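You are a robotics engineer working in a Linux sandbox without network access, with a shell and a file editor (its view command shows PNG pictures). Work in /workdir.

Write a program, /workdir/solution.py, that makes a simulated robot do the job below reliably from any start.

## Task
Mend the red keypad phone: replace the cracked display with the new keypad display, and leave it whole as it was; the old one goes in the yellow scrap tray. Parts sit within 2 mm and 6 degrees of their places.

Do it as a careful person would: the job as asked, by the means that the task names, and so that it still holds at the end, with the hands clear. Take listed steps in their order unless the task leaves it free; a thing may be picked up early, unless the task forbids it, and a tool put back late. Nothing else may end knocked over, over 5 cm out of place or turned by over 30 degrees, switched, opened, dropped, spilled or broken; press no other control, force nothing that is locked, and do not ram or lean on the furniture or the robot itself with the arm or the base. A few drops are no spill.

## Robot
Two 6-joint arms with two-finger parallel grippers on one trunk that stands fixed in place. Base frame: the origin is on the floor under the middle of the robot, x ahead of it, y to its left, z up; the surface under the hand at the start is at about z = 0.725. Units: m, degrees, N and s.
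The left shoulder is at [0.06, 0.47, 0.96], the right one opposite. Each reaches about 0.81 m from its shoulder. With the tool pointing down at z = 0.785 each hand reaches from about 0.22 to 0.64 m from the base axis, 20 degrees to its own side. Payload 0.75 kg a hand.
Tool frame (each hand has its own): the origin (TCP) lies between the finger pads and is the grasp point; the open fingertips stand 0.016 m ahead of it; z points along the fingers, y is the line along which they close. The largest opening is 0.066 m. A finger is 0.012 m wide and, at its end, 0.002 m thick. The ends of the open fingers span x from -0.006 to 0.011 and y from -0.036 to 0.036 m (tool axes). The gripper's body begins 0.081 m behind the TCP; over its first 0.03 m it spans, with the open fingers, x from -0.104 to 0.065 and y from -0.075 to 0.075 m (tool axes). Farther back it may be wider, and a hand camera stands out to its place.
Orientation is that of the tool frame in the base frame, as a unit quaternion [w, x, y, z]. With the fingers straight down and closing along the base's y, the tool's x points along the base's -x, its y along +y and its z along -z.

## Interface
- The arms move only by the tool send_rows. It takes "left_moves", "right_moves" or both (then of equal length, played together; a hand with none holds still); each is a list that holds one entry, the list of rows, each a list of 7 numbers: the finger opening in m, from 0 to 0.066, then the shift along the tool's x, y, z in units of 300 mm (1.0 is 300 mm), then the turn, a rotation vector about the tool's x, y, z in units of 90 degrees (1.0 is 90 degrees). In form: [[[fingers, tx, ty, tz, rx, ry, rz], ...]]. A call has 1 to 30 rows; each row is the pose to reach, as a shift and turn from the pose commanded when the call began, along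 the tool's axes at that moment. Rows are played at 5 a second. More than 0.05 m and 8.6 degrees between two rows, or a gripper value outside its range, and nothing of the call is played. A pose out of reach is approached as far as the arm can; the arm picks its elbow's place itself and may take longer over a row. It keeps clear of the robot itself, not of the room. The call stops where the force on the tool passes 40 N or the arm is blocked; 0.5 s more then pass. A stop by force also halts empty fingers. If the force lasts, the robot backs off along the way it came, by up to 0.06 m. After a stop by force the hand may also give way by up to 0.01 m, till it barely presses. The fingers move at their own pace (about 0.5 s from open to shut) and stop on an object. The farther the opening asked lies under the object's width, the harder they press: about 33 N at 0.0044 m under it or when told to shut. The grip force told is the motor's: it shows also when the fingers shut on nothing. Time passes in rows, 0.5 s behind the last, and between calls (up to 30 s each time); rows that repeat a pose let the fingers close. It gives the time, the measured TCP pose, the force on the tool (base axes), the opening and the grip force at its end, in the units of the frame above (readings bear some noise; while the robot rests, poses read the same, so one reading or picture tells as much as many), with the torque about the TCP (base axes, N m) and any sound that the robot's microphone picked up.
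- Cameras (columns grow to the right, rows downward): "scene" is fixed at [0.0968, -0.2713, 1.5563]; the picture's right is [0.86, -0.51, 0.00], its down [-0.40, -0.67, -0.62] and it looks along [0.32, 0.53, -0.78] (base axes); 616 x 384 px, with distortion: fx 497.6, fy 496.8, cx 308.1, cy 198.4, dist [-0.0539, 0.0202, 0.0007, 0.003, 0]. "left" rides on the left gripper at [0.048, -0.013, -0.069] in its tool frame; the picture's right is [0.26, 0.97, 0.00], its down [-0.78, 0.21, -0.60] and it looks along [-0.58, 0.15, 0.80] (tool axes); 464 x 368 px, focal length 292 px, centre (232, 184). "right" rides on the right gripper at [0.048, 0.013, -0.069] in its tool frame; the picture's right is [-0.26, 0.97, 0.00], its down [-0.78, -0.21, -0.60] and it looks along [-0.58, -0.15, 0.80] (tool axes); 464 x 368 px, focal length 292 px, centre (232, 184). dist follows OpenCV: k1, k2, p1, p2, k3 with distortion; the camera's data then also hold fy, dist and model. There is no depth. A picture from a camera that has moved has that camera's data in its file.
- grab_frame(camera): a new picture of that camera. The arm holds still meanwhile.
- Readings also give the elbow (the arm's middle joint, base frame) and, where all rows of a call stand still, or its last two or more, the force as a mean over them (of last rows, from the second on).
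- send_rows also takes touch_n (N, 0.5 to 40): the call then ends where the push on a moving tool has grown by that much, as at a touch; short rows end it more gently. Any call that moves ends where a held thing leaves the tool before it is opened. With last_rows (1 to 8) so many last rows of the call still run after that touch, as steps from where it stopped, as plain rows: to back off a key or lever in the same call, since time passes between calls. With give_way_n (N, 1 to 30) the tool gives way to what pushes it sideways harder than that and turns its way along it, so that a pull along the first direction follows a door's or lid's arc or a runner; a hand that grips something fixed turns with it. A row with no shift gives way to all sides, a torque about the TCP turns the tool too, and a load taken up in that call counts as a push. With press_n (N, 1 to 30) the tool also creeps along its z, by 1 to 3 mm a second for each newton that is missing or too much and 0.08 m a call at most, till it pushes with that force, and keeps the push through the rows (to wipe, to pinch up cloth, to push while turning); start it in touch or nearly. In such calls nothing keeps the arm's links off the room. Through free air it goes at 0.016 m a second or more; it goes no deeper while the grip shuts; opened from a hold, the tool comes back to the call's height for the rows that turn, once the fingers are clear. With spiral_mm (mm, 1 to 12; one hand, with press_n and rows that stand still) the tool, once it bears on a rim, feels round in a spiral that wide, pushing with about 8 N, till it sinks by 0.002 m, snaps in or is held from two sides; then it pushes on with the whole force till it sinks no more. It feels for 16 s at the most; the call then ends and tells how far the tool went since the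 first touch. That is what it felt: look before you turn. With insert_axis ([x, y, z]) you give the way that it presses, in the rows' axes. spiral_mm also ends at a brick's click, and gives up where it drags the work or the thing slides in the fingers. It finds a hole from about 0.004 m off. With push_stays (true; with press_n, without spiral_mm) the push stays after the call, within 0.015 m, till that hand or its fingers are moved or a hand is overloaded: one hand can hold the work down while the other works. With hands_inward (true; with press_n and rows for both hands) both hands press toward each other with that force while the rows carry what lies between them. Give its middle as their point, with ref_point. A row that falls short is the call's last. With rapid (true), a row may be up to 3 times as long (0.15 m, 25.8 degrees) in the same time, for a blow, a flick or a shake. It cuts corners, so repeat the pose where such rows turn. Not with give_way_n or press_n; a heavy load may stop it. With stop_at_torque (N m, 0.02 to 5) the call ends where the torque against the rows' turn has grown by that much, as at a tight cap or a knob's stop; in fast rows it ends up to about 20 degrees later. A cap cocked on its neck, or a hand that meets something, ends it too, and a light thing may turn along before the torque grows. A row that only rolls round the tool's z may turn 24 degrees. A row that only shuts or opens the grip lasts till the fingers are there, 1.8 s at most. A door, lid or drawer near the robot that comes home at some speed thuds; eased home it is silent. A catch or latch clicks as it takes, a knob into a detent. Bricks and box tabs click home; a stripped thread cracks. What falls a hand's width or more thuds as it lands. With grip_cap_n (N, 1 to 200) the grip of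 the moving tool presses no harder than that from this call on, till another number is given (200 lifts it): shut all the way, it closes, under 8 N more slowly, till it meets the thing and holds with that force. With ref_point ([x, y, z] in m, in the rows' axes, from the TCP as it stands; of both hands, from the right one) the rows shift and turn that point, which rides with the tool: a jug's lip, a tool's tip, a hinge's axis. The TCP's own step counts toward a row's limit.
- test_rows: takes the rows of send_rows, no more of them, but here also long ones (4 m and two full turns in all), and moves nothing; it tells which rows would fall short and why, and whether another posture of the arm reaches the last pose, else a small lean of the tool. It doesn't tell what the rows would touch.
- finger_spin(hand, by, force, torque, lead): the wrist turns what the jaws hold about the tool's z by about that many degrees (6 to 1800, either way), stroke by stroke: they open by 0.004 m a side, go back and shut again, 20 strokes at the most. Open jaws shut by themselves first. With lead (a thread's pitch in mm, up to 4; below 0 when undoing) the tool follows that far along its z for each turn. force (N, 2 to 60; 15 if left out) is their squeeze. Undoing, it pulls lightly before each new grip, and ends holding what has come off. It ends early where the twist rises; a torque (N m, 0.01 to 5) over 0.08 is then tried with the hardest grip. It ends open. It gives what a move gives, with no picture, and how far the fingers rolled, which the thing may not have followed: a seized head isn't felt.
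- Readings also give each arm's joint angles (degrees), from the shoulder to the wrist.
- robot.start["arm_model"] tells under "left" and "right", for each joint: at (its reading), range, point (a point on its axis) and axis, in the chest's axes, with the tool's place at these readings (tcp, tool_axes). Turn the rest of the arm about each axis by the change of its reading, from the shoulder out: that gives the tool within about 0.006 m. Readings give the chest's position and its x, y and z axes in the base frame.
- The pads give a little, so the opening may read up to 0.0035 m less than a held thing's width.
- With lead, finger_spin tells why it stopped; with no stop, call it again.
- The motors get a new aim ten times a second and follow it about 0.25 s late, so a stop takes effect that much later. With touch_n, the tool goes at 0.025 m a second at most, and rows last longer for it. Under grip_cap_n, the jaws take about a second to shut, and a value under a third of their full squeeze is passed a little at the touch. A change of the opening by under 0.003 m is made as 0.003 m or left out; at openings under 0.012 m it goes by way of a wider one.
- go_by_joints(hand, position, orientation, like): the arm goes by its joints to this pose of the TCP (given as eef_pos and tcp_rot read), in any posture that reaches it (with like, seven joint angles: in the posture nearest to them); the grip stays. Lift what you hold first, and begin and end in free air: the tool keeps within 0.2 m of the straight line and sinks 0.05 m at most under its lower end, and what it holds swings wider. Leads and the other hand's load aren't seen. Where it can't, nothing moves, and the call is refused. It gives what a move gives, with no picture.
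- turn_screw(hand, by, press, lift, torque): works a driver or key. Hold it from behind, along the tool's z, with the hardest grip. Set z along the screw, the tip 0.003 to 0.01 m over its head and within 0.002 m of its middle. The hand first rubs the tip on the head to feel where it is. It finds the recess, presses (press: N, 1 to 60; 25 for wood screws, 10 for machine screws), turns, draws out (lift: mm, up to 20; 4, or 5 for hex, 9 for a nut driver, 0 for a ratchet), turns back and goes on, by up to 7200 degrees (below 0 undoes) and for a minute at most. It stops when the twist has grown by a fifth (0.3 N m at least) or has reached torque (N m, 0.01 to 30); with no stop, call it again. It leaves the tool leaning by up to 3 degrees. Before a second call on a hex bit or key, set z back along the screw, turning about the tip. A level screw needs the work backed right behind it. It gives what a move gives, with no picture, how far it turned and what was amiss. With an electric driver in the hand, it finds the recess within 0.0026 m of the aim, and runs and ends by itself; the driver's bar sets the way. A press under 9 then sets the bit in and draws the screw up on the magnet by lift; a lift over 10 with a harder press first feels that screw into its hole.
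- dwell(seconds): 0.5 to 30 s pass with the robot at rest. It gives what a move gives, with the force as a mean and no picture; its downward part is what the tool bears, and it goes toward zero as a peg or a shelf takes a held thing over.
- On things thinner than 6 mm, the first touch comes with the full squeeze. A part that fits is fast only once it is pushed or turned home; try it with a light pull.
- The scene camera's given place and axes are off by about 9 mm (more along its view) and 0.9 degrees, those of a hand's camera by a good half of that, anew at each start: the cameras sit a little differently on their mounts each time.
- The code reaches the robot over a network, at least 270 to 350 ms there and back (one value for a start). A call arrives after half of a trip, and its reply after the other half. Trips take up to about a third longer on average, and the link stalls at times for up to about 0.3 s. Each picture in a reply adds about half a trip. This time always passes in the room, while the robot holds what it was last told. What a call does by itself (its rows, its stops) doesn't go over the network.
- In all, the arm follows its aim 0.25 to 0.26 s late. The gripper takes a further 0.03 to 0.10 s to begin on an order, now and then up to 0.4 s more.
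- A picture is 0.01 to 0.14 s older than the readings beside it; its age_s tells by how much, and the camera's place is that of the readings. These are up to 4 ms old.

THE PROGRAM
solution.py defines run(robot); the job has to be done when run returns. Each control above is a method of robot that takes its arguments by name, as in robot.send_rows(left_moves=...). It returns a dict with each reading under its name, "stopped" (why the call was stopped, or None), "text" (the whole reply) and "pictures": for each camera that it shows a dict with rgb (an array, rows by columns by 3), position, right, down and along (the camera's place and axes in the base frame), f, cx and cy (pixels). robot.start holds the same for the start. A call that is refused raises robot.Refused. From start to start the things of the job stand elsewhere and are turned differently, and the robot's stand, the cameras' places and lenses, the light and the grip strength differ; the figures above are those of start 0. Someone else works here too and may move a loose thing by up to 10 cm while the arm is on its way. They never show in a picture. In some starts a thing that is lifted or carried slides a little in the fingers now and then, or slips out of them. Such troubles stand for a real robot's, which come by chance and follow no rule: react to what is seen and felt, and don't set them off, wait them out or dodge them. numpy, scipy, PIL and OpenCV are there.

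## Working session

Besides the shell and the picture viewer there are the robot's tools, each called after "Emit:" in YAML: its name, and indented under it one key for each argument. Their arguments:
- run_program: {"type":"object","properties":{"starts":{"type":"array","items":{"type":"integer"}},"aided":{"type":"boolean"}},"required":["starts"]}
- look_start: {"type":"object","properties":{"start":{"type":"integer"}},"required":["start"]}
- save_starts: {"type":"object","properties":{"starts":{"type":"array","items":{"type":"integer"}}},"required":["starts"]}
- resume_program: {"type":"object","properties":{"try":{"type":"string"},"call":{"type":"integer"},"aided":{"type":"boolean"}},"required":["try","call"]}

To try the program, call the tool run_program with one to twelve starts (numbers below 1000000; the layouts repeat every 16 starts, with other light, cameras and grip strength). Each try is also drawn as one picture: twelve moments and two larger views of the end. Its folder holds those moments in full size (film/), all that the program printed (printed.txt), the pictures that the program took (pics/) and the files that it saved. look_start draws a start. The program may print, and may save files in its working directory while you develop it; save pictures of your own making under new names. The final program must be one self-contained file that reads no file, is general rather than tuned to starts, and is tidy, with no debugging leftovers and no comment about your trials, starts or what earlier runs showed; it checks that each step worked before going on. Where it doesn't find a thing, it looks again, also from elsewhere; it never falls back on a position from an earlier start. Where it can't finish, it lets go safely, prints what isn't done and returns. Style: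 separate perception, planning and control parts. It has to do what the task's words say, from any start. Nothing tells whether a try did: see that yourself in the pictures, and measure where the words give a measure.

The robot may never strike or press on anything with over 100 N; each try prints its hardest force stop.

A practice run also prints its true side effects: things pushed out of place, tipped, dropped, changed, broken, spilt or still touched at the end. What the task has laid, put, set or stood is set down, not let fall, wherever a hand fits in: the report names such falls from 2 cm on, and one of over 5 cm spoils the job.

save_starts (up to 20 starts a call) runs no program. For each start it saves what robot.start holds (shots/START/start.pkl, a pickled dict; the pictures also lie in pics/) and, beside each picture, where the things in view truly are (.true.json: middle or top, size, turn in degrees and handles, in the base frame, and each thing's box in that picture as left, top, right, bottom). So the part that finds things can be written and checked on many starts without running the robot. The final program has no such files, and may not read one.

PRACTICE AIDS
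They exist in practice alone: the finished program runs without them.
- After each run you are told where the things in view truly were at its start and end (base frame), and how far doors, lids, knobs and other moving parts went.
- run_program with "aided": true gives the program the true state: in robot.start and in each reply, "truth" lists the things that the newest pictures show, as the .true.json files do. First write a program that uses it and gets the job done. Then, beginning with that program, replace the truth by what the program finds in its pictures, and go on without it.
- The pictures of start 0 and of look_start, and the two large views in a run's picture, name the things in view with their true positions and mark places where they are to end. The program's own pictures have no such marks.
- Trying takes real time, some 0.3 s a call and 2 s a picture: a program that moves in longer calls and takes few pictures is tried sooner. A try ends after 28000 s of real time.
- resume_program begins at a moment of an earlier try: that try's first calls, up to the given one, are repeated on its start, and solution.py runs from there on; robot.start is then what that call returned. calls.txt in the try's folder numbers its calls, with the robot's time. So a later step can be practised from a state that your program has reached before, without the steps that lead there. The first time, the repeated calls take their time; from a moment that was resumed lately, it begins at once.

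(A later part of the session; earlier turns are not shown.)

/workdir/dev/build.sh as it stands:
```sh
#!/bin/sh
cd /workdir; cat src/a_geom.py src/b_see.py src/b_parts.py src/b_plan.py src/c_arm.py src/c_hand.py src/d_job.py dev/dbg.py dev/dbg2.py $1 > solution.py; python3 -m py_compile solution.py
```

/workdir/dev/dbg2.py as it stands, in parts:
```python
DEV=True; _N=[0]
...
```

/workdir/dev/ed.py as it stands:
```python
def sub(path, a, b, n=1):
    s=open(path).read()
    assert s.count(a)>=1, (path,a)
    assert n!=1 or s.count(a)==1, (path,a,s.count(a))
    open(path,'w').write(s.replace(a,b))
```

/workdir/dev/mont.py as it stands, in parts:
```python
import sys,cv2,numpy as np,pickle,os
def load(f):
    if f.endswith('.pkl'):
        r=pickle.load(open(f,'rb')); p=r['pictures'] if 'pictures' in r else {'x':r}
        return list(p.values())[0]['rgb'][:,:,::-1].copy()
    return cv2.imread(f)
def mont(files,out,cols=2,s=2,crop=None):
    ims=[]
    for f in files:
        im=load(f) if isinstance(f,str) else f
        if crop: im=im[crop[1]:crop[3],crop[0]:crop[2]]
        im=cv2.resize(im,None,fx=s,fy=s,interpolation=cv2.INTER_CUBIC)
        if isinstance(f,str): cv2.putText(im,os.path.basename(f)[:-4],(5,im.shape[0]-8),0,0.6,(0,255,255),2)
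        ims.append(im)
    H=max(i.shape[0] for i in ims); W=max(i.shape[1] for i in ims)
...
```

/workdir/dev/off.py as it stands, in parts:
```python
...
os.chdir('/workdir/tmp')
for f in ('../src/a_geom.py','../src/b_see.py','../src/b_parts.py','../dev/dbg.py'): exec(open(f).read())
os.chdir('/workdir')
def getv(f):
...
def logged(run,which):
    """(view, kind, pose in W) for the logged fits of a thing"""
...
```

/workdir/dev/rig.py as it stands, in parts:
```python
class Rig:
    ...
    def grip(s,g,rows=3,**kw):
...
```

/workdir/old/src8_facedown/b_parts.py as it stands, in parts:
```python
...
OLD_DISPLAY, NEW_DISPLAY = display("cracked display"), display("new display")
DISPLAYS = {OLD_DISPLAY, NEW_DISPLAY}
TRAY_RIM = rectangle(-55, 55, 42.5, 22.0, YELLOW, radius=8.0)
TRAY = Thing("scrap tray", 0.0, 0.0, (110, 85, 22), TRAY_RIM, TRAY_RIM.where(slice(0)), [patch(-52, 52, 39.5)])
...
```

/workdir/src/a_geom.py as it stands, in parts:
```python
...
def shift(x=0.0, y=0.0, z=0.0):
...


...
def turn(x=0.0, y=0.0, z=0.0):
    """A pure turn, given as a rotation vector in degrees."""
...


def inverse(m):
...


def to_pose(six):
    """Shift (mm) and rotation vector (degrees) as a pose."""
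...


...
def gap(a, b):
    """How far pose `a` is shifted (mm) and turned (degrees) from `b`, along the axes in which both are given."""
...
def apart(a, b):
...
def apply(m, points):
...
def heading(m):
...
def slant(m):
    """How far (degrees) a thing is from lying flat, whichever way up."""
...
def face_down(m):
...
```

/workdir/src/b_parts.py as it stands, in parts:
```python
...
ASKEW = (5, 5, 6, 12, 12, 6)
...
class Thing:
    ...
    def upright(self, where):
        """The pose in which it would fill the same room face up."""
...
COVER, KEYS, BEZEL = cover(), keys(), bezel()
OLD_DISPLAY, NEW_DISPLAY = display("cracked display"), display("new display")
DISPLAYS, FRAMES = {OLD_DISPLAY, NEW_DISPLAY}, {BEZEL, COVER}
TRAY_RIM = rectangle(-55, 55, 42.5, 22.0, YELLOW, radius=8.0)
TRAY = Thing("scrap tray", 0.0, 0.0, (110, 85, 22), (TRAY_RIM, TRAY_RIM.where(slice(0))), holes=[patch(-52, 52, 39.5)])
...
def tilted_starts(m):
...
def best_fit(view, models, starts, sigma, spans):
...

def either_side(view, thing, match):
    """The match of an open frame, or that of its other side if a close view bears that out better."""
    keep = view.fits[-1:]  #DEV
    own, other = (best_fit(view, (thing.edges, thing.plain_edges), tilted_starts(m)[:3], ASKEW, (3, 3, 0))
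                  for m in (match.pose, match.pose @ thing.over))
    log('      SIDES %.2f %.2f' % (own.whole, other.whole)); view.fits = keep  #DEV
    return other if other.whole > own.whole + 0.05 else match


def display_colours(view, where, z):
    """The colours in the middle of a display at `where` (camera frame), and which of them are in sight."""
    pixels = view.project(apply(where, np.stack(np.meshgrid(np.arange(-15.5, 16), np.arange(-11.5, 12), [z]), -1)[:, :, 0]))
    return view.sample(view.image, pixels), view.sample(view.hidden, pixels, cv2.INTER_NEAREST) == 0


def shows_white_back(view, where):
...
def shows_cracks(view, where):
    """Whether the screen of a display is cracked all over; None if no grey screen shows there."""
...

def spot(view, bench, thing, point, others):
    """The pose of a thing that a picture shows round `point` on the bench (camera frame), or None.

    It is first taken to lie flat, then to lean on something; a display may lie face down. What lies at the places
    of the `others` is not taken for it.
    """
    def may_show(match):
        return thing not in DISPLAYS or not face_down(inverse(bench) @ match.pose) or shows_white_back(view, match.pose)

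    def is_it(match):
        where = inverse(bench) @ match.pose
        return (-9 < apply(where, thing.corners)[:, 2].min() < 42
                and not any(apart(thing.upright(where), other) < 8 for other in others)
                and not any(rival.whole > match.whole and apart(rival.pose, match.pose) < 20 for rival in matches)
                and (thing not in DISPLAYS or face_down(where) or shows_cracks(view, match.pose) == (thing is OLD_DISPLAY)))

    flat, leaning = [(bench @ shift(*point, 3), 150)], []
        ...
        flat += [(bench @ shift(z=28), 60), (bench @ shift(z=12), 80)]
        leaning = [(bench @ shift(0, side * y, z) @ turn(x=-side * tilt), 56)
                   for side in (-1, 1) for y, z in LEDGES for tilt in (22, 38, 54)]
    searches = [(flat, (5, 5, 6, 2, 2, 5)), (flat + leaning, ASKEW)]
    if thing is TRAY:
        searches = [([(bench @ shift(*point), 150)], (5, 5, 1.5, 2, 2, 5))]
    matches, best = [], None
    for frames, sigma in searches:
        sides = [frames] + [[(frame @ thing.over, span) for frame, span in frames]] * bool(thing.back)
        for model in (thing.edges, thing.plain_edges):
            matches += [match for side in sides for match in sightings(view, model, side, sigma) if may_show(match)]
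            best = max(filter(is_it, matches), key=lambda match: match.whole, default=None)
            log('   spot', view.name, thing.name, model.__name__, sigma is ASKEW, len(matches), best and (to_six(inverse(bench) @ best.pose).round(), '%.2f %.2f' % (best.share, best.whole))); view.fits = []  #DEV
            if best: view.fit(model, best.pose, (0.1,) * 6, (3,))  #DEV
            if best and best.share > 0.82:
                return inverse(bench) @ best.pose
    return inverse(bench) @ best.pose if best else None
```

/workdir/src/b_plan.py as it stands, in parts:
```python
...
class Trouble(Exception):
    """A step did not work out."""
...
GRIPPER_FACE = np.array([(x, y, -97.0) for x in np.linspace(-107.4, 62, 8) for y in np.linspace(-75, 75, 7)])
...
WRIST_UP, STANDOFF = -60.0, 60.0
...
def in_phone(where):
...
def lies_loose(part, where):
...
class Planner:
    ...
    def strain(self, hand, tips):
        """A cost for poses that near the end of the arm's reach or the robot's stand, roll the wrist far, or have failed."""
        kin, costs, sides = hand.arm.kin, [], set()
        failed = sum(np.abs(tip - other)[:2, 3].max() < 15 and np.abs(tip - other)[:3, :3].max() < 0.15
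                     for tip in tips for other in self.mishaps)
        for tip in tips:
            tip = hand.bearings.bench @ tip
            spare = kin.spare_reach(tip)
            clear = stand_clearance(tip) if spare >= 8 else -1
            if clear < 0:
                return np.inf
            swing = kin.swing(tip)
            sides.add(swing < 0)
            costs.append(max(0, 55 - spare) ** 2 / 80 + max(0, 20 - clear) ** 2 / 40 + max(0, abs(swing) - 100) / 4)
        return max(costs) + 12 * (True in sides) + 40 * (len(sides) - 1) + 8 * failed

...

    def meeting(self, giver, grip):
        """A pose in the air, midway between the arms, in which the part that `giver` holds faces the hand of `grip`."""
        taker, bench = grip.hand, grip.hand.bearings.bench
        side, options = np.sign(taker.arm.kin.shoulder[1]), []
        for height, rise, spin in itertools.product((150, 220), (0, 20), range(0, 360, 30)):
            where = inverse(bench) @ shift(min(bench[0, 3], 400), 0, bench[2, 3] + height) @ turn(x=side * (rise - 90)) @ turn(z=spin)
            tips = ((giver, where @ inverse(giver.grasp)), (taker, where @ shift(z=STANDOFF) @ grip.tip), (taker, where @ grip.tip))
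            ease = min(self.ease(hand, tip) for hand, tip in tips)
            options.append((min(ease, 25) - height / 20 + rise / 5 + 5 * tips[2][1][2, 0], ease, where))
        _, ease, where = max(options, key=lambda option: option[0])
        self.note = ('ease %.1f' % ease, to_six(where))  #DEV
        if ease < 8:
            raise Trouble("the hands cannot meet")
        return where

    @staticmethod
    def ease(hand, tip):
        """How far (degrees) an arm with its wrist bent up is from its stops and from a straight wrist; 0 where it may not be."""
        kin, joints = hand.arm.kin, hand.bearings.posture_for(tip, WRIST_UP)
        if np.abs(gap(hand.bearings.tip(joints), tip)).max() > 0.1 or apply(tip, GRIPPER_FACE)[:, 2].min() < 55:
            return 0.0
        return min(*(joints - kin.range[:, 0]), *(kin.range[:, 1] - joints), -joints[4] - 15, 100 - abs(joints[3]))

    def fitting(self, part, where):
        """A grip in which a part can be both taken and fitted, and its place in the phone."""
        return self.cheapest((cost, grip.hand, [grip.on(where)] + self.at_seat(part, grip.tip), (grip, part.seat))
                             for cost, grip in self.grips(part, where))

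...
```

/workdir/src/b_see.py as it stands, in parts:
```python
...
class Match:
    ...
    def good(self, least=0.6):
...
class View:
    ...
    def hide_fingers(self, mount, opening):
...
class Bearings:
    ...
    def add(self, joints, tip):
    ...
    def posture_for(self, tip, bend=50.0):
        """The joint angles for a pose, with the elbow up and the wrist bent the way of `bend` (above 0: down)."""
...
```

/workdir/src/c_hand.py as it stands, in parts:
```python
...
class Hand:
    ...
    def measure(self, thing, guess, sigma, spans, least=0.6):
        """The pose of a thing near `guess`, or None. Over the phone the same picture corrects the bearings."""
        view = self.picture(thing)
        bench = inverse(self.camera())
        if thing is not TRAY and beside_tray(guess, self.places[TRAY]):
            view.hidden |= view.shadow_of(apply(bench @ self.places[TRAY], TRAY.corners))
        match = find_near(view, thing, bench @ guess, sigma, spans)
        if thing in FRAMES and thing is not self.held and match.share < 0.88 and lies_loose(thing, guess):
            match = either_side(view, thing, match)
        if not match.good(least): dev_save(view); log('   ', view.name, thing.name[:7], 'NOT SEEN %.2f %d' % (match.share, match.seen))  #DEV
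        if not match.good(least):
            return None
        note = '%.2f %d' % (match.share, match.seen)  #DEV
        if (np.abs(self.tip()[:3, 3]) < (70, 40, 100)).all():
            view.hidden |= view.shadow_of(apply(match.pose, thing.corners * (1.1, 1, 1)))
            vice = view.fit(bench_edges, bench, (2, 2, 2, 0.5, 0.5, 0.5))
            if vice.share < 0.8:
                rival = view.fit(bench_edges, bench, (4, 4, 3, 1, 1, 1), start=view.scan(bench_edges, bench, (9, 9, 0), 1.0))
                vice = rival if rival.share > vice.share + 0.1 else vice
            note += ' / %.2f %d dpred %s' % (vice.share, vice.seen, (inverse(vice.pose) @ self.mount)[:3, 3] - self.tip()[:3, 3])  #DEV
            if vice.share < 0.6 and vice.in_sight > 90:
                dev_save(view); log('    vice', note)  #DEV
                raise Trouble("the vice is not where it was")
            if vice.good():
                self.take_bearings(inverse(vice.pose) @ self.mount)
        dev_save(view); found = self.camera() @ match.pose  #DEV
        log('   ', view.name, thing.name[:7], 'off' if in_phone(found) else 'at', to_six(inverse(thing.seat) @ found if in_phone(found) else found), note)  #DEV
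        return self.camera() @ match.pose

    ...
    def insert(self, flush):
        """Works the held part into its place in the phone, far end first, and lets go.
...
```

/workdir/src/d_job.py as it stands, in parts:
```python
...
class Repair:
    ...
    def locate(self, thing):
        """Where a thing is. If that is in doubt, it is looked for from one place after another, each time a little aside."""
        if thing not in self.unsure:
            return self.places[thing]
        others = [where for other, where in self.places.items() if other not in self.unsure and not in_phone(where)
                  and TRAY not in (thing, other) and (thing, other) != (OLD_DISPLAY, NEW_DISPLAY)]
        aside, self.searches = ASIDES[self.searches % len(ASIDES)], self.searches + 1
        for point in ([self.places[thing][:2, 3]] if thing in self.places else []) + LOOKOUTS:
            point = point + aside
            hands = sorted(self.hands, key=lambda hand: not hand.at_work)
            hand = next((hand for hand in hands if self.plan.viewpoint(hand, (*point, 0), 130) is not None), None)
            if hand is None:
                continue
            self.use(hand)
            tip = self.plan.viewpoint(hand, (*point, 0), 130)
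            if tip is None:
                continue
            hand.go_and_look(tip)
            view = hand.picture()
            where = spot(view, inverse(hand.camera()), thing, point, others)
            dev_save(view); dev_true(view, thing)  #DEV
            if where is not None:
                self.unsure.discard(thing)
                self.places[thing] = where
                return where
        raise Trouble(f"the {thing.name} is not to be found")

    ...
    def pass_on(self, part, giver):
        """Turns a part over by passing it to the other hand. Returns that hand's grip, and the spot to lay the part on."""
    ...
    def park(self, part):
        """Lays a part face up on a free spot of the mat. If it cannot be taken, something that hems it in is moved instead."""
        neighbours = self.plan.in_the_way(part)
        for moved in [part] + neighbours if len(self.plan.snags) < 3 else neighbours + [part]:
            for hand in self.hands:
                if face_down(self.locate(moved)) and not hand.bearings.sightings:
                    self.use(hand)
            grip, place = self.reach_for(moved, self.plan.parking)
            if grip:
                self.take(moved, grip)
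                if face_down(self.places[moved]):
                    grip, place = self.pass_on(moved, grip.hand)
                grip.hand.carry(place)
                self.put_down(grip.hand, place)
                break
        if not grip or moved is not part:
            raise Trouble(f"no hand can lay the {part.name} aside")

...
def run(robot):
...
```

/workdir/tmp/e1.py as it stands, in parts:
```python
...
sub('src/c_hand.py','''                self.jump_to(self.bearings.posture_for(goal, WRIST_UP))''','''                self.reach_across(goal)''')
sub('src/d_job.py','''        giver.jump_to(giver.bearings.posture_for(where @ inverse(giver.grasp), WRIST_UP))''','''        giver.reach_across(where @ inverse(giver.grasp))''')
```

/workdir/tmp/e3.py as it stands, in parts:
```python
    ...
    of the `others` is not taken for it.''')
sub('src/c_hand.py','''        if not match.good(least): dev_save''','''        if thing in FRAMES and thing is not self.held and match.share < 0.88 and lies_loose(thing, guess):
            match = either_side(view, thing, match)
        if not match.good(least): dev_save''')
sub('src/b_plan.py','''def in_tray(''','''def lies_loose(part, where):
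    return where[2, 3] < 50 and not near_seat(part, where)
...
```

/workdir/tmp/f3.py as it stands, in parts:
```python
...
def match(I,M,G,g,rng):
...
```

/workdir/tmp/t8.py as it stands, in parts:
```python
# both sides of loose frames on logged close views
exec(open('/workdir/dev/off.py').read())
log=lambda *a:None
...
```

```bash
cd /workdir; f(){ echo "=== $1"; grep -v "settle\|  travel\|  rise\|truth" runs/$1/log.txt | grep -B$3 -A$4 -m1 "$2" | cut -c1-165; }; f 080_start0 "^TROUBLE" 9 0; f 080_start2 "^TROUBLE in" 10 0; f 080_start12 "^TROUBLE in" 12 3; f 080_start8 "^TROUBLE in" 12 0;  f 080_start13 "^FLIP" 0 26
```

```text
=== 080_start0
    v063 bezel at [-71.   -90.5    3.39 179.56  -0.02  -0.17] 0.93 230
    v064 bezel at [-71.04 -90.33   2.97 179.55  -0.11  -0.04] 0.96 235
        before [   0.2     0.31    1.71 -178.53   -0.07  -18.75]
        lift [ 1.19  0.44 10.9   0.1  -0.34 -0.14] [ 1.3 -2.5 -1.1]
    v065 bezel at [ -69.46  -90.96   14.38 -179.84    0.12   -0.32] 0.78 162
        grasp [   0.57   -0.16    2.22 -179.07   -0.17  -18.27] op 41.0 F [ 1.3 -2.5 -1.1]
PLAN taking bezel right pinch 5 lean 18 [-60. -82.   0.] ease 27.1 [   5.8  -171.84  219.71   80.06   48.01  -45.4 ]
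        JUMP [ 38.34  40.37 101.84 -56.99 -77.93   2.96] 10
      TEXT ['stopped (left hand): the held thing left the tool; the commanded pose is now the measured one']
TROUBLE a move ended early (stopped (left hand): the held thing left the tool; the commanded pose is now the measured one)
=== 080_start2
    v050 mirror  at [   0.45  202.45    3.9  -179.46   -0.05   -1.17] 0.97 238
    v051 mirror  at [   0.84  202.41    3.9  -179.19    0.03   -1.26] 0.92 227
    v052 mirror  at [   0.54  202.48    3.53 -179.3    -0.11   -1.19] 0.91 224
        before [  0.3    0.02   2.14 178.55   0.22 -17.81]
        lift [ 0.27 -0.29 13.24 -0.05  0.03  0.02] [ 0.2 -0.1  0.9]
    v053 mirror  at [  0.74 201.51  17.71 179.9    0.02   0.21] 0.90 196
        grasp [ -0.08  -0.01   2.78 179.04   0.2  -18.47] op 40.8 F [ 0.2 -0.1  0.9]
PLAN taking mirror bezel right pinch 5 lean 0 [ 70. -92.   0.] ease 26.2 [  -0.43  -16.23  220.04   -1.11  126.4  -126.74]
        JUMP [ 35.14  37.71  97.24 -70.43 -70.16 129.55] 7
      TEXT ['stopped (left hand): the held thing left the tool; the commanded pose is now the measured one']
TROUBLE in flip a move ended early (stopped (left hand): the held thing left the tool; the commanded pose is now the measured one)
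=== 080_start12
        JUMP [  33.39   23.51  118.09  -56.88  -60.86 -124.97] 9
    v041 mirror  at [ -16.9  -194.34  212.02   70.74   21.39  -25.  ] 0.78 128
      over 60.0 [-1.02 -6.47 10.17 -2.93 -0.87 -1.11] [-0.6 -0.5 -0.4]
    v042 mirror  at [ -16.42 -193.6   210.47   70.68   20.59  -25.66] 0.81 133
      over 25 [ 1.04 -0.95 -0.9   0.97 -0.25  0.35] [-0.8 -1.8  1. ]
    v043 mirror  at [ -16.14 -192.54  209.84   70.68   21.88  -24.77] 0.82 136
      over 12 [ 0.41  0.02 -1.01 -1.57  0.14 -0.49] [ 0.1 -0.5 -1.2]
    v044 mirror  at [ -15.68 -191.71  208.88   70.7    21.68  -25.04] 0.77 127
      over -1.5 [-0.01 -0.7  -1.09  0.16 -0.26 -0.08] [-1.7 -0.5  0.2]
      TEXT ['heard: thud', 'stopped in row 1 (right hand): the held thing left the tool; the commanded pose is now the measured one']
        JUMP [ 18.36  -9.95 113.46   0.02  76.55  18.3 ] 10
        JUMP [ 59.51  50.57  54.8    9.68  61.03 141.03] 8
TROUBLE in flip the fingers do not hold the mirror new display
STEP 7 fit new display call 229 t 323.6
        JUMP [  72.59   42.07   56.25  -28.32   68.38 -118.66] 1
   spot v045 new display edges False 2 None
=== 080_start8
        before [  -2.51    0.5     5.31 -110.42 -110.89  -29.91]
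        lift [-0.57 -1.3  13.37 -0.16  0.    0.13] [-1.7 -2.8  0.4]
    v040 mirror  at [ -2.17 141.48  21.26 179.9    0.22   0.59] 0.90 150
        grasp [  -2.11    0.42    5.4  -110.28 -110.77  -29.89] op 10.0 F [-1.7 -2.8  0.4]
PLAN taking mirror cover left pinch 0 lean 12 [  0. 143.   0.] ease 24.6 [ -0.57  29.88 149.99 -52.42  90.61  90.45]
        JUMP [ 53.96  31.06 116.96 -17.41 -44.19 124.18] 6
    v041 mirror  off [ -3.97  29.29 103.6  -53.14  93.23  90.01] 0.84 139
        grasp [  -2.04    0.56    5.23 -110.49 -110.73  -30.11] op 10.0 F [ 0.2  3.1 -3. ]
        JUMP [ 31.2   39.76 110.55 -72.27 -70.81  66.83] 10
    v042 mirror  off [ -0.27  28.42 105.05 -53.02  92.55  89.84] 0.90 254
      over 60.0 [ 3.46 -1.84  0.16  0.   -0.33 -0.2 ] [ 0.8 -0.5 -0.6]
        JUMP [ 18.35  -9.94 113.44   0.01  76.53  18.3 ] 10
TROUBLE in flip a move was refused (it found no way there; nothing moved)
=== 080_start13
FLIP new display
PLAN parking mirror new display right pinch 0 lean 9 z 3.1 op 47 [   0. -142.    0.] cost 7.1 spare [135, 164] clear [90, 96] swing [42, 38]
      RIVAL 0.64 0.64 -> 0.75 0.75 [-3.08  1.76 -0.25 -0.87  1.61  0.53]
    v034 mirror  at [ -3.23 -94.77   4.96   0.15  -0.81  -0.42] 0.75 123
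      RIVAL 0.62 0.62 -> 0.67 0.67 [-0.68  0.07  2.97  0.02  0.08  0.04]
      RIVAL 0.67 0.67 -> 0.83 0.83 [ 0.31 -0.35 -4.39 -3.2   3.21  0.42]
    v035 mirror  at [ -1.29 -95.51   2.16  -4.01   4.52   0.16] 0.83 137
PLAN parking mirror new display right pinch 0 lean 12 z 1.3 op 46 [   0. -142.    0.] cost 10.7 spare [119, 172] clear [96, 92] swing [41, 38]
    v036 mirror  at [ -1.58 -95.83   0.7   -4.45   5.26   0.22] 0.86 142
    v037 mirror  at [ -1.74 -95.74   2.05  -4.     5.31   0.53] 0.82 136
    v038 mirror  at [ -1.67 -95.78   2.28  -3.55   5.13   0.59] 0.79 130
    v039 mirror  at [ -1.5  -96.08   2.6   -2.99   4.96   0.61] 0.78 129
        before [  0.87   0.29   0.7   -0.46 -11.85   0.04]
        lift [-0.71 -0.89 11.57 -0.28  0.2   0.15] [-0.7 -0.6 -1.1]
    v040 mirror  at [ -1.74 -94.98  14.61  -1.31   4.4    1.25] 0.71 92
        grasp [  0.96  -1.04   0.46  -2.45 -11.29  -0.2 ] op 35.0 F [-0.7 -0.6 -1.1]
    v041 mirror  at [   0.43 -142.95   45.39    0.5     0.32   -0.53] 0.76 99
        grasp [  1.    -1.14   0.6   -3.09 -11.58   0.11] op 35.0 F [-0.3  1.2 -0.1]
        down [ 1.5   0.84  2.51  0.27 -0.31  0.12] [-0.8  0.2  2.1]
    v042 mirror  at [   2.47 -142.81    2.1    -0.3     0.81    0.4 ] 0.71 117
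FLIPPED
STEP 7 fit new display call 201 t 288.5
   spot v043 new display edges False 3 (array([   1., -141.,    1.,   -0.,    0.,    0.]), '0.93 0.93')
   TRUE new keypad display [   1. -140.    2.] yaw 1.0 tilt 0
PLAN fitting new display right pinch 0 lean 15 z 3.6 op 47 [24.  0.  0.] cost 0.7 spare [179, 59, 52] clear [88, 111, 115] swing [38, 47, 47]
    v044 new dis at [   1.17 -141.37    1.59   -0.03    0.18    0.35] 1.00 187
    v045 new dis at [   1.08 -141.59    1.34   -0.01   -0.      0.26] 1.00 187
```

```bash
cd /workdir; grep -n "spot\|TRUE" runs/080_start13/log.txt | head -12 | cut -c1-150; for d in runs/080_*; do grep -m3 "spot v00. new" $d/log.txt | tail -1 | cut -c1-150; done;  python3 dev/mont.py tmp/m.png 2 0.6 runs/080_start13/v00[2-5].jpg
```

```text
10:   spot v003 scrap tray edges False 4 (array([ -94., -127.,   -1.,    2.,   -1.,  -89.]), '1.00 1.00')
11:   TRUE yellow scrap tray [ -89. -126.   11.] yaw -89.0 tilt 0
14:   spot v004 new display edges False 3 (array([  -6.,  -94.,   10., -180.,   -0.,   -1.]), '0.84 0.84')
15:   TRUE new keypad display [ -3. -95.   9.] yaw 0.0 tilt 0
167:   spot v043 new display edges False 3 (array([   1., -141.,    1.,   -0.,    0.,    0.]), '0.93 0.93')
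168:   TRUE new keypad display [   1. -140.    2.] yaw 1.0 tilt 0
224:   spot v057 bezel edges False 2 (array([  71., -109.,    1.,    1.,   -0.,   -1.]), '1.00 0.85')
225:   TRUE steel display bezel [  69. -107.    2.] yaw -1.0 tilt 0
   spot v004 new display edges False 2 (array([ -3., -96.,   8.,  -0.,   0.,  -0.]), '0.90 0.86')
   spot v004 new display edges False 2 (array([  5., -96.,   8.,  -0.,   0.,   0.]), '1.00 0.98')
   spot v004 new display edges False 2 (array([ -0., -96.,   8.,   0.,   0.,   0.]), '0.90 0.90')
   spot v004 new display edges False 3 (array([  -6.,  -94.,   10., -180.,   -0.,   -1.]), '0.84 0.84')
   spot v004 new display edges False 2 (array([  3., -95.,   9.,  -0.,   0.,   0.]), '0.99 0.99')
   spot v004 new display edges False 2 (array([ -3., -95.,   7.,  -0.,   1.,   0.]), '0.91 0.91')
   spot v004 new display edges False 2 (array([  1., -97.,   7.,   0.,   1.,  -0.]), '0.90 0.90')
   spot v004 new display edges False 2 (array([  4., -95.,   7.,   0.,   1.,  -0.]), '0.87 0.87')
```

View /workdir/tmp/m.png

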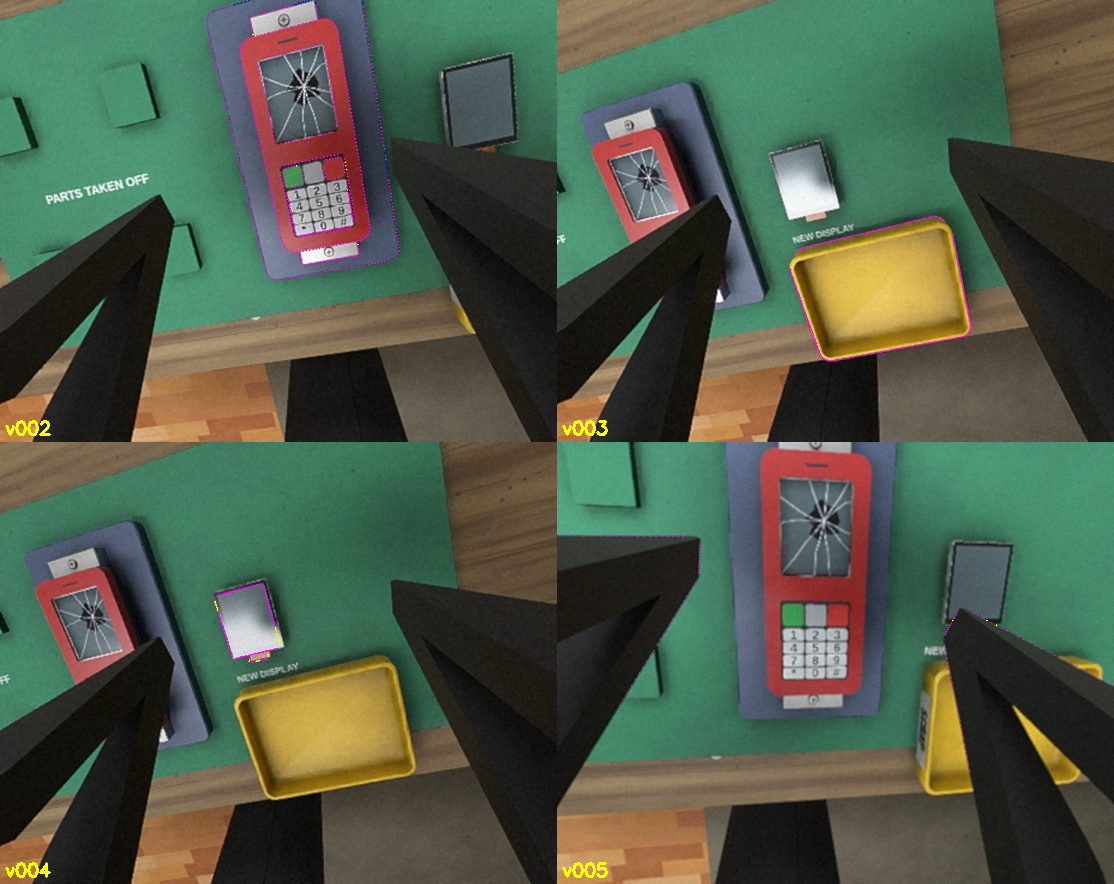

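```bash
cd /workdir; cat > tmp/t10.py <<'EOF'
# face or back of displays
exec(open('/workdir/dev/off.py').read())
log=lambda *a:None
from multiprocessing import Pool
cv2.setNumThreads(1)
th=NEW_DISPLAY
def white(v,m,z):
    c,cl=display_colours(v,m,z); return np.percentile(c[cl].min(1),5)/np.median(v.image[v.hidden==0]) if cl.sum()>100 else 0
def both(v,W):
    up=th.upright(W); a,b=(best_fit(v,(th.edges,th.plain_edges),[v.M@m@shift(z=z) for z in (0,-5,5)],ASKEW,(3,3,0)) for m in (up,up@th.over))
    return a,b
def do(run):
    out=[]; L=open(run+'/log.txt').read()
    items=[(v,W,'near') for w in ('new','cracked') for v,k,W in logged(run,w) if k=='rest-at' and W[2,3]<30]
    for m in re.finditer(r'spot (v\d+) (new|cracked) display \w+ \w+ \d+ \(?(?:array\()?\[(.*?)\]',L):
        try: W=to_pose(np.array(m.group(3).replace(',',' ').split(),float))
        except ValueError: continue
        if any(i[0].name[:4]==m.group(1) for i in items): continue
        v=getv(run+'/'+m.group(1)+'.pkl'); v.hide_fingers(v.d['mount'],v.d['opening']); items.append((v,W,'far'))
    for v,W,k in items:
        w=white(v,v.M@th.upright(W),4.9)
        if w>0.95 or face_down(W):
            a,b=both(v,W)
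            out.append('%s %s %s %s white %.2f face %.2f back %.2f  %+.2f'%(run[5:],v.name[:4],k,'DOWN' if face_down(W) else 'up',w,a.share,b.share,b.share-a.share))
    return out
runs=[r for p in sys.argv[1].split(',') for r in sorted(glob.glob('runs/'+p+'*')) if os.path.exists(r+'/log.txt')]
with Pool(2) as P:
    R=[o for os_ in P.imap(do,runs) for o in os_]
print(len(R)); R.sort(key=lambda o:-float(o.split()[-1])); print('\n'.join(R[:48]))
EOF
OMP_NUM_THREADS=1 OPENBLAS_NUM_THREADS=1 timeout 550 python3 tmp/t10.py 063,068,069,075,079,080
```

```text
97
079_start55 v040 near DOWN white 1.91 face 0.45 back 1.00  +0.55
080_start10 v049 near DOWN white 2.53 face 0.45 back 0.99  +0.53
079_start55 v041 near DOWN white 1.99 face 0.50 back 1.00  +0.50
080_start10 v046 far DOWN white 2.85 face 0.50 back 1.00  +0.50
080_start10 v051 near DOWN white 2.56 face 0.47 back 0.96  +0.49
080_start10 v047 near DOWN white 2.53 face 0.51 back 0.98  +0.47
075_start55 v102 far up white 1.81 face 0.56 back 1.00  +0.44
075_start55 v040 far up white 1.81 face 0.55 back 0.98  +0.43
079_start55 v042 near DOWN white 1.97 face 0.50 back 0.93  +0.43
075_start55 v046 far up white 1.78 face 0.58 back 1.00  +0.42
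079_start55 v043 near DOWN white 1.91 face 0.50 back 0.92  +0.42
080_start10 v054 near DOWN white 1.99 face 0.55 back 0.96  +0.41
080_start10 v053 near DOWN white 2.04 face 0.52 back 0.90  +0.38
080_start10 v048 near DOWN white 2.20 face 0.53 back 0.90  +0.37
079_start55 v044 near DOWN white 1.87 face 0.56 back 0.92  +0.36
079_start55 v036 far DOWN white 1.63 face 0.65 back 1.00  +0.35
075_start55 v108 far up white 1.80 face 0.66 back 1.00  +0.34
080_start10 v052 near DOWN white 2.24 face 0.53 back 0.86  +0.33
080_start10 v050 near DOWN white 2.21 face 0.62 back 0.87  +0.25
068_start13 v039 far up white 1.55 face 0.67 back 0.85  +0.19
068_start13 v004 far up white 1.18 face 0.72 back 0.90  +0.18
069_start45 v004 far up white 1.33 face 0.72 back 0.90  +0.18
068_start4 v104 near up white 0.98 face 0.60 back 0.76  +0.16
068_start4 v131 near up white 0.97 face 0.61 back 0.76  +0.15
080_start13 v004 far DOWN white 1.24 face 0.73 back 0.88  +0.15
068_start4 v110 near up white 0.98 face 0.62 back 0.75  +0.13
068_start4 v126 near up white 1.02 face 0.60 back 0.73  +0.12
068_start4 v085 near up white 1.01 face 0.61 back 0.72  +0.11
068_start4 v088 near up white 1.00 face 0.62 back 0.73  +0.11
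068_start13 v032 far up white 1.01 face 0.72 back 0.82  +0.10
068_start4 v146 far up white 1.00 face 0.72 back 0.80  +0.08
069_start40 v004 far up white 1.14 face 0.84 back 0.92  +0.08
068_start4 v086 near up white 1.10 face 0.67 back 0.74  +0.07
068_start4 v172 far up white 1.30 face 0.76 back 0.82  +0.06
068_start4 v117 far up white 1.18 face 0.75 back 0.80  +0.05
075_start55 v070 far up white 2.44 face 0.83 back 0.87  +0.04
080_start12 v046 far up white 1.08 face 0.83 back 0.86  +0.03
068_start4 v198 far up white 1.22 face 0.80 back 0.81  +0.01
075_start51 v037 far up white 1.01 face 0.88 back 0.89  +0.01
068_start4 v050 far up white 1.34 face 0.76 back 0.76  -0.00
068_start4 v067 far up white 1.22 face 0.82 back 0.82  -0.00
068_start4 v152 far up white 1.28 face 0.76 back 0.77  +0.00
068_start9 v004 far up white 1.10 face 0.86 back 0.86  -0.00
068_start4 v099 far up white 1.73 face 0.82 back 0.80  -0.02
080_start5 v004 far up white 1.06 face 0.91 back 0.89  -0.02
080_start9 v004 far up white 1.08 face 0.88 back 0.85  -0.02
068_start8 v004 far up white 1.19 face 0.89 back 0.85  -0.03
069_start44 v004 far up white 0.98 face 0.94 back 0.91  -0.03
```

```bash
cd /workdir; cat > tmp/e4.py <<'EOF'
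import sys; sys.path.insert(0,'/workdir/dev')
from ed import sub
s=open('src/b_parts.py').read()
a=s.index('def either_side('); b=s.index('def display_colours(')
s=s[:a]+'''def either_side(view, part, match):
    """The match of a part, or that of its other side if the view bears that out better.

    A glaring screen looks much like a display's white back, so that back has to fit far better.
    """
    keep = getattr(view, "fits", [])[-1:]  #DEV
    own, other = (best_fit(view, (part.edges, part.plain_edges), tilted_starts(m)[:3], ASKEW, (3, 3, 0))
                  for m in (match.pose, match.pose @ part.over))
    handicap = 0.25 * (part in DISPLAYS) * np.sign(inverse(match.pose)[2, 3])
    log('      SIDES %.2f %.2f %+.2f' % (own.share, other.share, handicap)); view.fits = keep; view.sides = own.share, other.share  #DEV
    return other if other.good() and other.share > own.share + handicap + 0.04 else match


'''+s[b:]
open('src/b_parts.py','w').write(s)
sub('src/b_parts.py','''DISPLAYS, FRAMES = {OLD_DISPLAY, NEW_DISPLAY}, {BEZEL, COVER}''','''DISPLAYS = {OLD_DISPLAY, NEW_DISPLAY}
TWO_SIDED = DISPLAYS | {BEZEL, COVER}''')
sub('src/c_hand.py','''        if thing in FRAMES and thing is not self.held and match.share < 0.88 and lies_loose(thing, guess):
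''','''        if thing in TWO_SIDED - {self.held} and lies_loose(thing, guess) and (match.share < 0.88 or face_down(guess)):
''')
sub('src/b_parts.py','''def spot(view, bench, thing, point, others):''','''def spot(view, bench, thing, point, others, fallen):''')
sub('src/b_parts.py','''    It is first taken to lie flat, then to lean on something; a display may lie face down. What lies at the places
    of the `others` is not taken for it.''','''    It is first taken to lie flat, then to lean on something; a display that may have `fallen` is also sought by its
    back. What lies at the places of the `others` is not taken for it.''')
sub('src/b_parts.py','''        return thing not in DISPLAYS or not face_down(inverse(bench) @ match.pose) or shows_white_back(view, match.pose)
''','''        return (not face_down(inverse(bench) @ match.pose)
                or shows_white_back(view, match.pose) and either_side(view, thing, match) is match)
''')
sub('src/b_parts.py','''] * bool(thing.back)''','''] * (fallen and thing in DISPLAYS)''')
sub('src/d_job.py','''thing, point, others)''','''thing, point, others, thing in self.places)''')
sub('src/b_plan.py','''        kin, costs, sides = hand.arm.kin, [], set()
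        failed = sum(np.abs(tip - other)[:2, 3].max() < 15 and np.abs(tip - other)[:3, :3].max() < 0.15
                     for tip in tips for other in self.mishaps)
''','''        kin, costs, sides = hand.arm.kin, [], set()
''')
sub('src/b_plan.py','''40 * (len(sides) - 1) + 8 * failed''','''40 * (len(sides) - 1) + 8 * sum(map(self.mishaps_at, tips))

    def mishaps_at(self, tip):
        return sum(np.abs(tip - other)[:2, 3].max() < 15 and np.abs(tip - other)[:3, :3].max() < 0.15 for other in self.mishaps)''')
s=open('src/b_plan.py').read()
a=s.index('    def meeting('); b=s.index('    def fitting(')
s=s[:a]+'''    def meeting(self, giver, grip):
        """A pose in the air, midway between the arms, in which the part that `giver` holds faces the hand of `grip`."""
        taker, bench = grip.hand, grip.hand.bearings.bench
        middle = inverse(bench) @ shift(min(bench[0, 3], 400), 0, bench[2, 3])
        side, options = np.sign(taker.arm.kin.shoulder[1]), []
        for height, rise, spin in itertools.product((150, 220), (0, 20), range(0, 360, 30)):
            where = middle @ shift(z=height) @ turn(x=side * (rise - 90)) @ turn(z=spin)
            giving, taking = where @ inverse(giver.grasp), where @ grip.tip
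            ease = min(self.ease(giver, giving), *(self.ease(taker, where @ shift(z=z) @ grip.tip) for z in (0, STANDOFF)))
            if ease > 8:
                cost = height / 20 - rise / 5 - min(ease, 25) - 5 * taking[2, 0] + 15 * self.mishaps_at(giving)
                options.append((cost, where))
        if not options:
            raise Trouble("the hands cannot meet")
        self.note = ('cost %.1f' % min(o[0] for o in options),)  #DEV
        return min(options, key=lambda option: option[0])[1]

    @staticmethod
    def ease(hand, tip):
        """How far (degrees) an arm with its wrist bent up is from its stops and from a straight wrist; 0 if out of bounds."""
        kin, joints = hand.arm.kin, hand.bearings.posture_for(tip, WRIST_UP)
        if np.abs(gap(hand.bearings.tip(joints), tip)).max() > 0.1 or apply(tip, GRIPPER_FACE)[:, 2].min() < 55:
            return 0.0
        return min(*(joints - kin.range[:, 0]), *(kin.range[:, 1] - joints), -joints[4] - 15, 100 - abs(joints[3]))

'''+s[b:]
open('src/b_plan.py','w').write(s)
EOF
python3 tmp/e4.py; cat > tmp/t11.py <<'EOF'
exec(open('/workdir/dev/off.py').read())
log=lambda *a:None
from multiprocessing import Pool
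cv2.setNumThreads(1)
C=[('080_start13','v004','N'),('068_start13','v004','N'),('068_start13','v039','N'),('068_start13','v032','O'),('069_start45','v004','N'),('069_start40','v004','N'),('079_start55','v036','N'),('080_start10','v046','N'),('075_start55','v040','N'),('075_start55','v070','N'),('075_start55','v108','N'),('068_start4','v050','O'),('068_start4','v067','O'),('068_start4','v099','O'),('068_start4','v146','O'),('080_start12','v046','N')]
def do(c):
    run,n,th=c; th=NEW_DISPLAY if th=='N' else OLD_DISPLAY
    v=getv(f'runs/{run}/{n}.pkl'); v.hide_fingers(v.d['mount'],v.d['opening'])
    point=(v.d['tip']@shift(-(0.47*130-5),0,130))[:2,3]
    t=time.time(); w=spot(v,v.M,th,point,[],True)
    T=[(np.round(np.array(x['centre'])*1000),x['tilt']) for x in v.d['truth'] if ('new keypad' if th is NEW_DISPLAY else 'cracked') in x['name']]
    return ' '.join(map(str,(run,n,'->',None if w is None else ('DOWN' if face_down(w) else 'up',apply(w,(0,0,th.size[2]/2)).round(),round(heading(w)),round(slant(w))),np.round(getattr(v,'sides',0),2),T,'%.0fs'%(time.time()-t))))
with Pool(2) as P:
    for o in P.imap(do,C): print(o,flush=True)
EOF
OMP_NUM_THREADS=1 OPENBLAS_NUM_THREADS=1 timeout 550 python3 tmp/t11.py
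```

```text
080_start13 v004 -> ('DOWN', array([ -6., -94.,   6.]), -179, 5) [0.76 0.56] [(array([ 417., -125.,  738.]), 0)] 10s
068_start13 v004 -> ('DOWN', array([ -5., -94.,   9.]), 180, 3) [0.78 0.52] [(array([ 417., -125.,  738.]), 0)] 10s
068_start13 v039 -> None [0.72 0.56] [(array([ 417., -125.,  738.]), 0)] 23s
068_start13 v032 -> ('up', array([ -5., -50.,  13.]), -12, 26) [0.72 0.81] [(array([412., -79., 740.]), 23)] 23s
069_start45 v004 -> ('DOWN', array([ -5., -93.,   7.]), 180, 0) [0.88 0.72] [] 9s
069_start40 v004 -> ('up', array([  4., -96.,  12.]), 0, 1) 0 [] 1s
079_start55 v036 -> ('DOWN', array([ 14., -66.,  19.]), -3, 4) [0.87 0.54] [(array([380., 100., 736.]), 166)] 2s
080_start10 v046 -> ('DOWN', array([ -73., -112.,    9.]), 1, 0) [0.9  0.62] [(array([446.,   8., 731.]), 180)] 2s
075_start55 v040 -> ('DOWN', array([ 12., -67.,  17.]), -3, 4) [0.85 0.49] [] 2s
075_start55 v070 -> ('DOWN', array([ 12., -66.,  14.]), -2, 16) [0.95 0.48] [] 15s
075_start55 v108 -> ('DOWN', array([ 13., -67.,  16.]), -2, 4) [0.87 0.57] [] 2s
068_start4 v050 -> ('DOWN', array([ 18., -44.,  21.]), -13, 23) [0.88 0.44] [(array([337., -27., 741.]), 155)] 18s
068_start4 v067 -> ('DOWN', array([ 18., -44.,  18.]), -14, 23) [0.93 0.51] [(array([337., -27., 741.]), 155)] 15s
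068_start4 v099 -> ('DOWN', array([ 18., -44.,  16.]), -13, 23) [0.93 0.47] [(array([337., -27., 741.]), 155)] 14s
068_start4 v146 -> ('DOWN', array([ 19., -46.,  19.]), -13, 23) [0.91 0.5 ] [(array([337., -27., 741.]), 155)] 17s
080_start12 v046 -> ('up', array([   8., -133.,   18.]), -89, 28) 0 [(array([425.,  42., 746.]), 39)] 4s
```

```bash
cd /workdir; cat > tmp/e5.py <<'EOF'
import sys; sys.path.insert(0,'/workdir/dev')
from ed import sub
s=open('src/b_parts.py').read()
a=s.index('def either_side('); b=s.index('def display_colours(')
s=s[:a]+'''def handicap(thing, match):
    """How much better than its face a thing's back has to fit: a glaring screen looks much like a display's white back."""
    return 0.23 if thing in DISPLAYS and inverse(match.pose)[2, 3] < 0 else 0.0


def either_side(view, part, match):
    """The match of a part, or that of its other side if a close view bears that out better."""
    keep = getattr(view, "fits", [])[-1:]  #DEV
    own, other = (best_fit(view, (part.edges, part.plain_edges), tilted_starts(m)[:3] + [m @ turn(z=180)], ASKEW, (3, 3, 0))
                  for m in (match.pose, match.pose @ part.over))
    lead = other.share - handicap(part, other) - max(own.share, match.share) + handicap(part, own)
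    log('      SIDES %.2f %.2f %+.2f' % (own.share, other.share, lead)); view.fits = keep; view.sides = own.share, other.share  #DEV
    return other if other.good() and lead > 0.04 else match


'''+s[b:]
open('src/b_parts.py','w').write(s)
sub('src/b_parts.py','''        return (not face_down(inverse(bench) @ match.pose)
                or shows_white_back(view, match.pose) and either_side(view, thing, match) is match)
''','''        return not face_down(inverse(bench) @ match.pose) or shows_white_back(view, match.pose)

    def merit(match):
        return match.whole - handicap(thing, match)
''')
sub('src/b_parts.py','''rival.whole > match.whole and apart(rival.pose, match.pose) < 20''','''merit(rival) > merit(match) and apart(rival.pose, match.pose) < 20''')
sub('src/b_parts.py','''key=lambda match: match.whole, default=None)''','''key=merit, default=None)''')
sub('src/d_job.py','''                if face_down(self.places[moved]):
                    grip, place = self.pass_on(moved, grip.hand)
''','''                if face_down(self.places[moved]):
                    grip, place = self.pass_on(moved, grip.hand)
                    self.unsure.add(moved)
''')
EOF
python3 tmp/e5.py; OMP_NUM_THREADS=1 OPENBLAS_NUM_THREADS=1 timeout 550 python3 tmp/t11.py
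```

```text
080_start13 v004 -> ('up', array([ -4., -96.,  11.]), 0, 1) 0 [(array([ 417., -125.,  738.]), 0)] 7s
068_start13 v004 -> ('up', array([ -4., -95.,  11.]), 0, 0) 0 [(array([ 417., -125.,  738.]), 0)] 7s
068_start13 v039 -> None 0 [(array([ 417., -125.,  738.]), 0)] 21s
068_start13 v032 -> ('up', array([ -5., -50.,  13.]), -12, 26) 0 [(array([412., -79., 740.]), 23)] 21s
069_start45 v004 -> ('up', array([ -4., -95.,  10.]), 0, 4) 0 [] 6s
069_start40 v004 -> ('up', array([  4., -96.,  12.]), 0, 1) 0 [] 1s
079_start55 v036 -> ('DOWN', array([ 14., -66.,  19.]), -3, 4) 0 [(array([380., 100., 736.]), 166)] 1s
080_start10 v046 -> ('DOWN', array([ -73., -112.,    9.]), 1, 0) 0 [(array([446.,   8., 731.]), 180)] 1s
075_start55 v040 -> ('DOWN', array([ 12., -67.,  17.]), -3, 4) 0 [] 1s
075_start55 v070 -> ('DOWN', array([ 12., -66.,  14.]), -2, 16) 0 [] 10s
075_start55 v108 -> ('DOWN', array([ 13., -67.,  16.]), -2, 4) 0 [] 1s
068_start4 v050 -> ('DOWN', array([ 18., -44.,  21.]), -13, 23) 0 [(array([337., -27., 741.]), 155)] 10s
068_start4 v067 -> ('DOWN', array([ 18., -44.,  18.]), -14, 23) 0 [(array([337., -27., 741.]), 155)] 10s
068_start4 v099 -> ('DOWN', array([ 18., -44.,  16.]), -13, 23) 0 [(array([337., -27., 741.]), 155)] 10s
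068_start4 v146 -> ('DOWN', array([ 19., -46.,  19.]), -13, 23) 0 [(array([337., -27., 741.]), 155)] 10s
080_start12 v046 -> ('up', array([   8., -133.,   18.]), -89, 28) 0 [(array([425.,  42., 746.]), 39)] 4s
```

```bash
cd /workdir; cat > tmp/e6.py <<'EOF'
import sys; sys.path.insert(0,'/workdir/dev')
from ed import sub
sub('src/d_job.py','''        others = [where for other, where in self.places.items() if other not in self.unsure and not in_phone(where)
                  and TRAY not in (thing, other) and (thing, other) != (OLD_DISPLAY, NEW_DISPLAY)]
''','''        others = [where for other, where in self.places.items()
                  if other not in self.unsure and not in_phone(where) and TRAY not in (thing, other)]
''')
sub('src/b_parts.py','''        return (-9 < apply(where, thing.corners)[:, 2].min() < 42
                and not any(apart(thing.upright(where), other) < 8 for other in others)
                and not any(merit(rival) > merit(match) and apart(rival.pose, match.pose) < 20 for rival in matches)
                and (thing not in DISPLAYS or face_down(where) or shows_cracks(view, match.pose) == (thing is OLD_DISPLAY)))
''','''        screen_up = thing in DISPLAYS and not face_down(where)
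        if (not -9 < apply(where, thing.corners)[:, 2].min() < 42
                or any(merit(rival) > merit(match) and apart(rival.pose, match.pose) < 20 for rival in matches)
                or screen_up and shows_cracks(view, match.pose) != (thing is OLD_DISPLAY)):
            return False
        return screen_up and thing is OLD_DISPLAY or all(apart(thing.upright(where), other) > 8 for other in others)
''')
sub('src/b_parts.py','''back. What lies at the places of the `others` is not taken for it.''','''back. What lies at the places of the `others` is not taken for it, unless cracks tell it apart.''')
EOF
python3 tmp/e6.py; sed -n '/^def spot/,$p' src/b_parts.py | grep -v '#DEV' | head -30; dev/build.sh dev/m_drop.py; rm -rf old/src9; cp -r src old/src9
```

```text
def spot(view, bench, thing, point, others, fallen):
    """The pose of a thing that a picture shows round `point` on the bench (camera frame), or None.

    It is first taken to lie flat, then to lean on something; a display that may have `fallen` is also sought by its
    back. What lies at the places of the `others` is not taken for it, unless cracks tell it apart.
    """
    def may_show(match):
        return not face_down(inverse(bench) @ match.pose) or shows_white_back(view, match.pose)

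    def merit(match):
        return match.whole - handicap(thing, match)

    def is_it(match):
        where = inverse(bench) @ match.pose
        screen_up = thing in DISPLAYS and not face_down(where)
        if (not -9 < apply(where, thing.corners)[:, 2].min() < 42
                or any(merit(rival) > merit(match) and apart(rival.pose, match.pose) < 20 for rival in matches)
                or screen_up and shows_cracks(view, match.pose) != (thing is OLD_DISPLAY)):
            return False
        return screen_up and thing is OLD_DISPLAY or all(apart(thing.upright(where), other) > 8 for other in others)

    flat, leaning = [(bench @ shift(*point, 3), 150)], []
    if abs(point[1]) < 110:
        flat += [(bench @ shift(z=28), 60), (bench @ shift(z=12), 80)]
        leaning = [(bench @ shift(0, side * y, z) @ turn(x=-side * tilt), 56)
                   for side in (-1, 1) for y, z in LEDGES for tilt in (22, 38, 54)]
    searches = [(flat, (5, 5, 6, 2, 2, 5)), (flat + leaning, ASKEW)]
    if thing is TRAY:
        searches = [([(bench @ shift(*point), 150)], (5, 5, 1.5, 2, 2, 5))]
    matches, best = [], None
```

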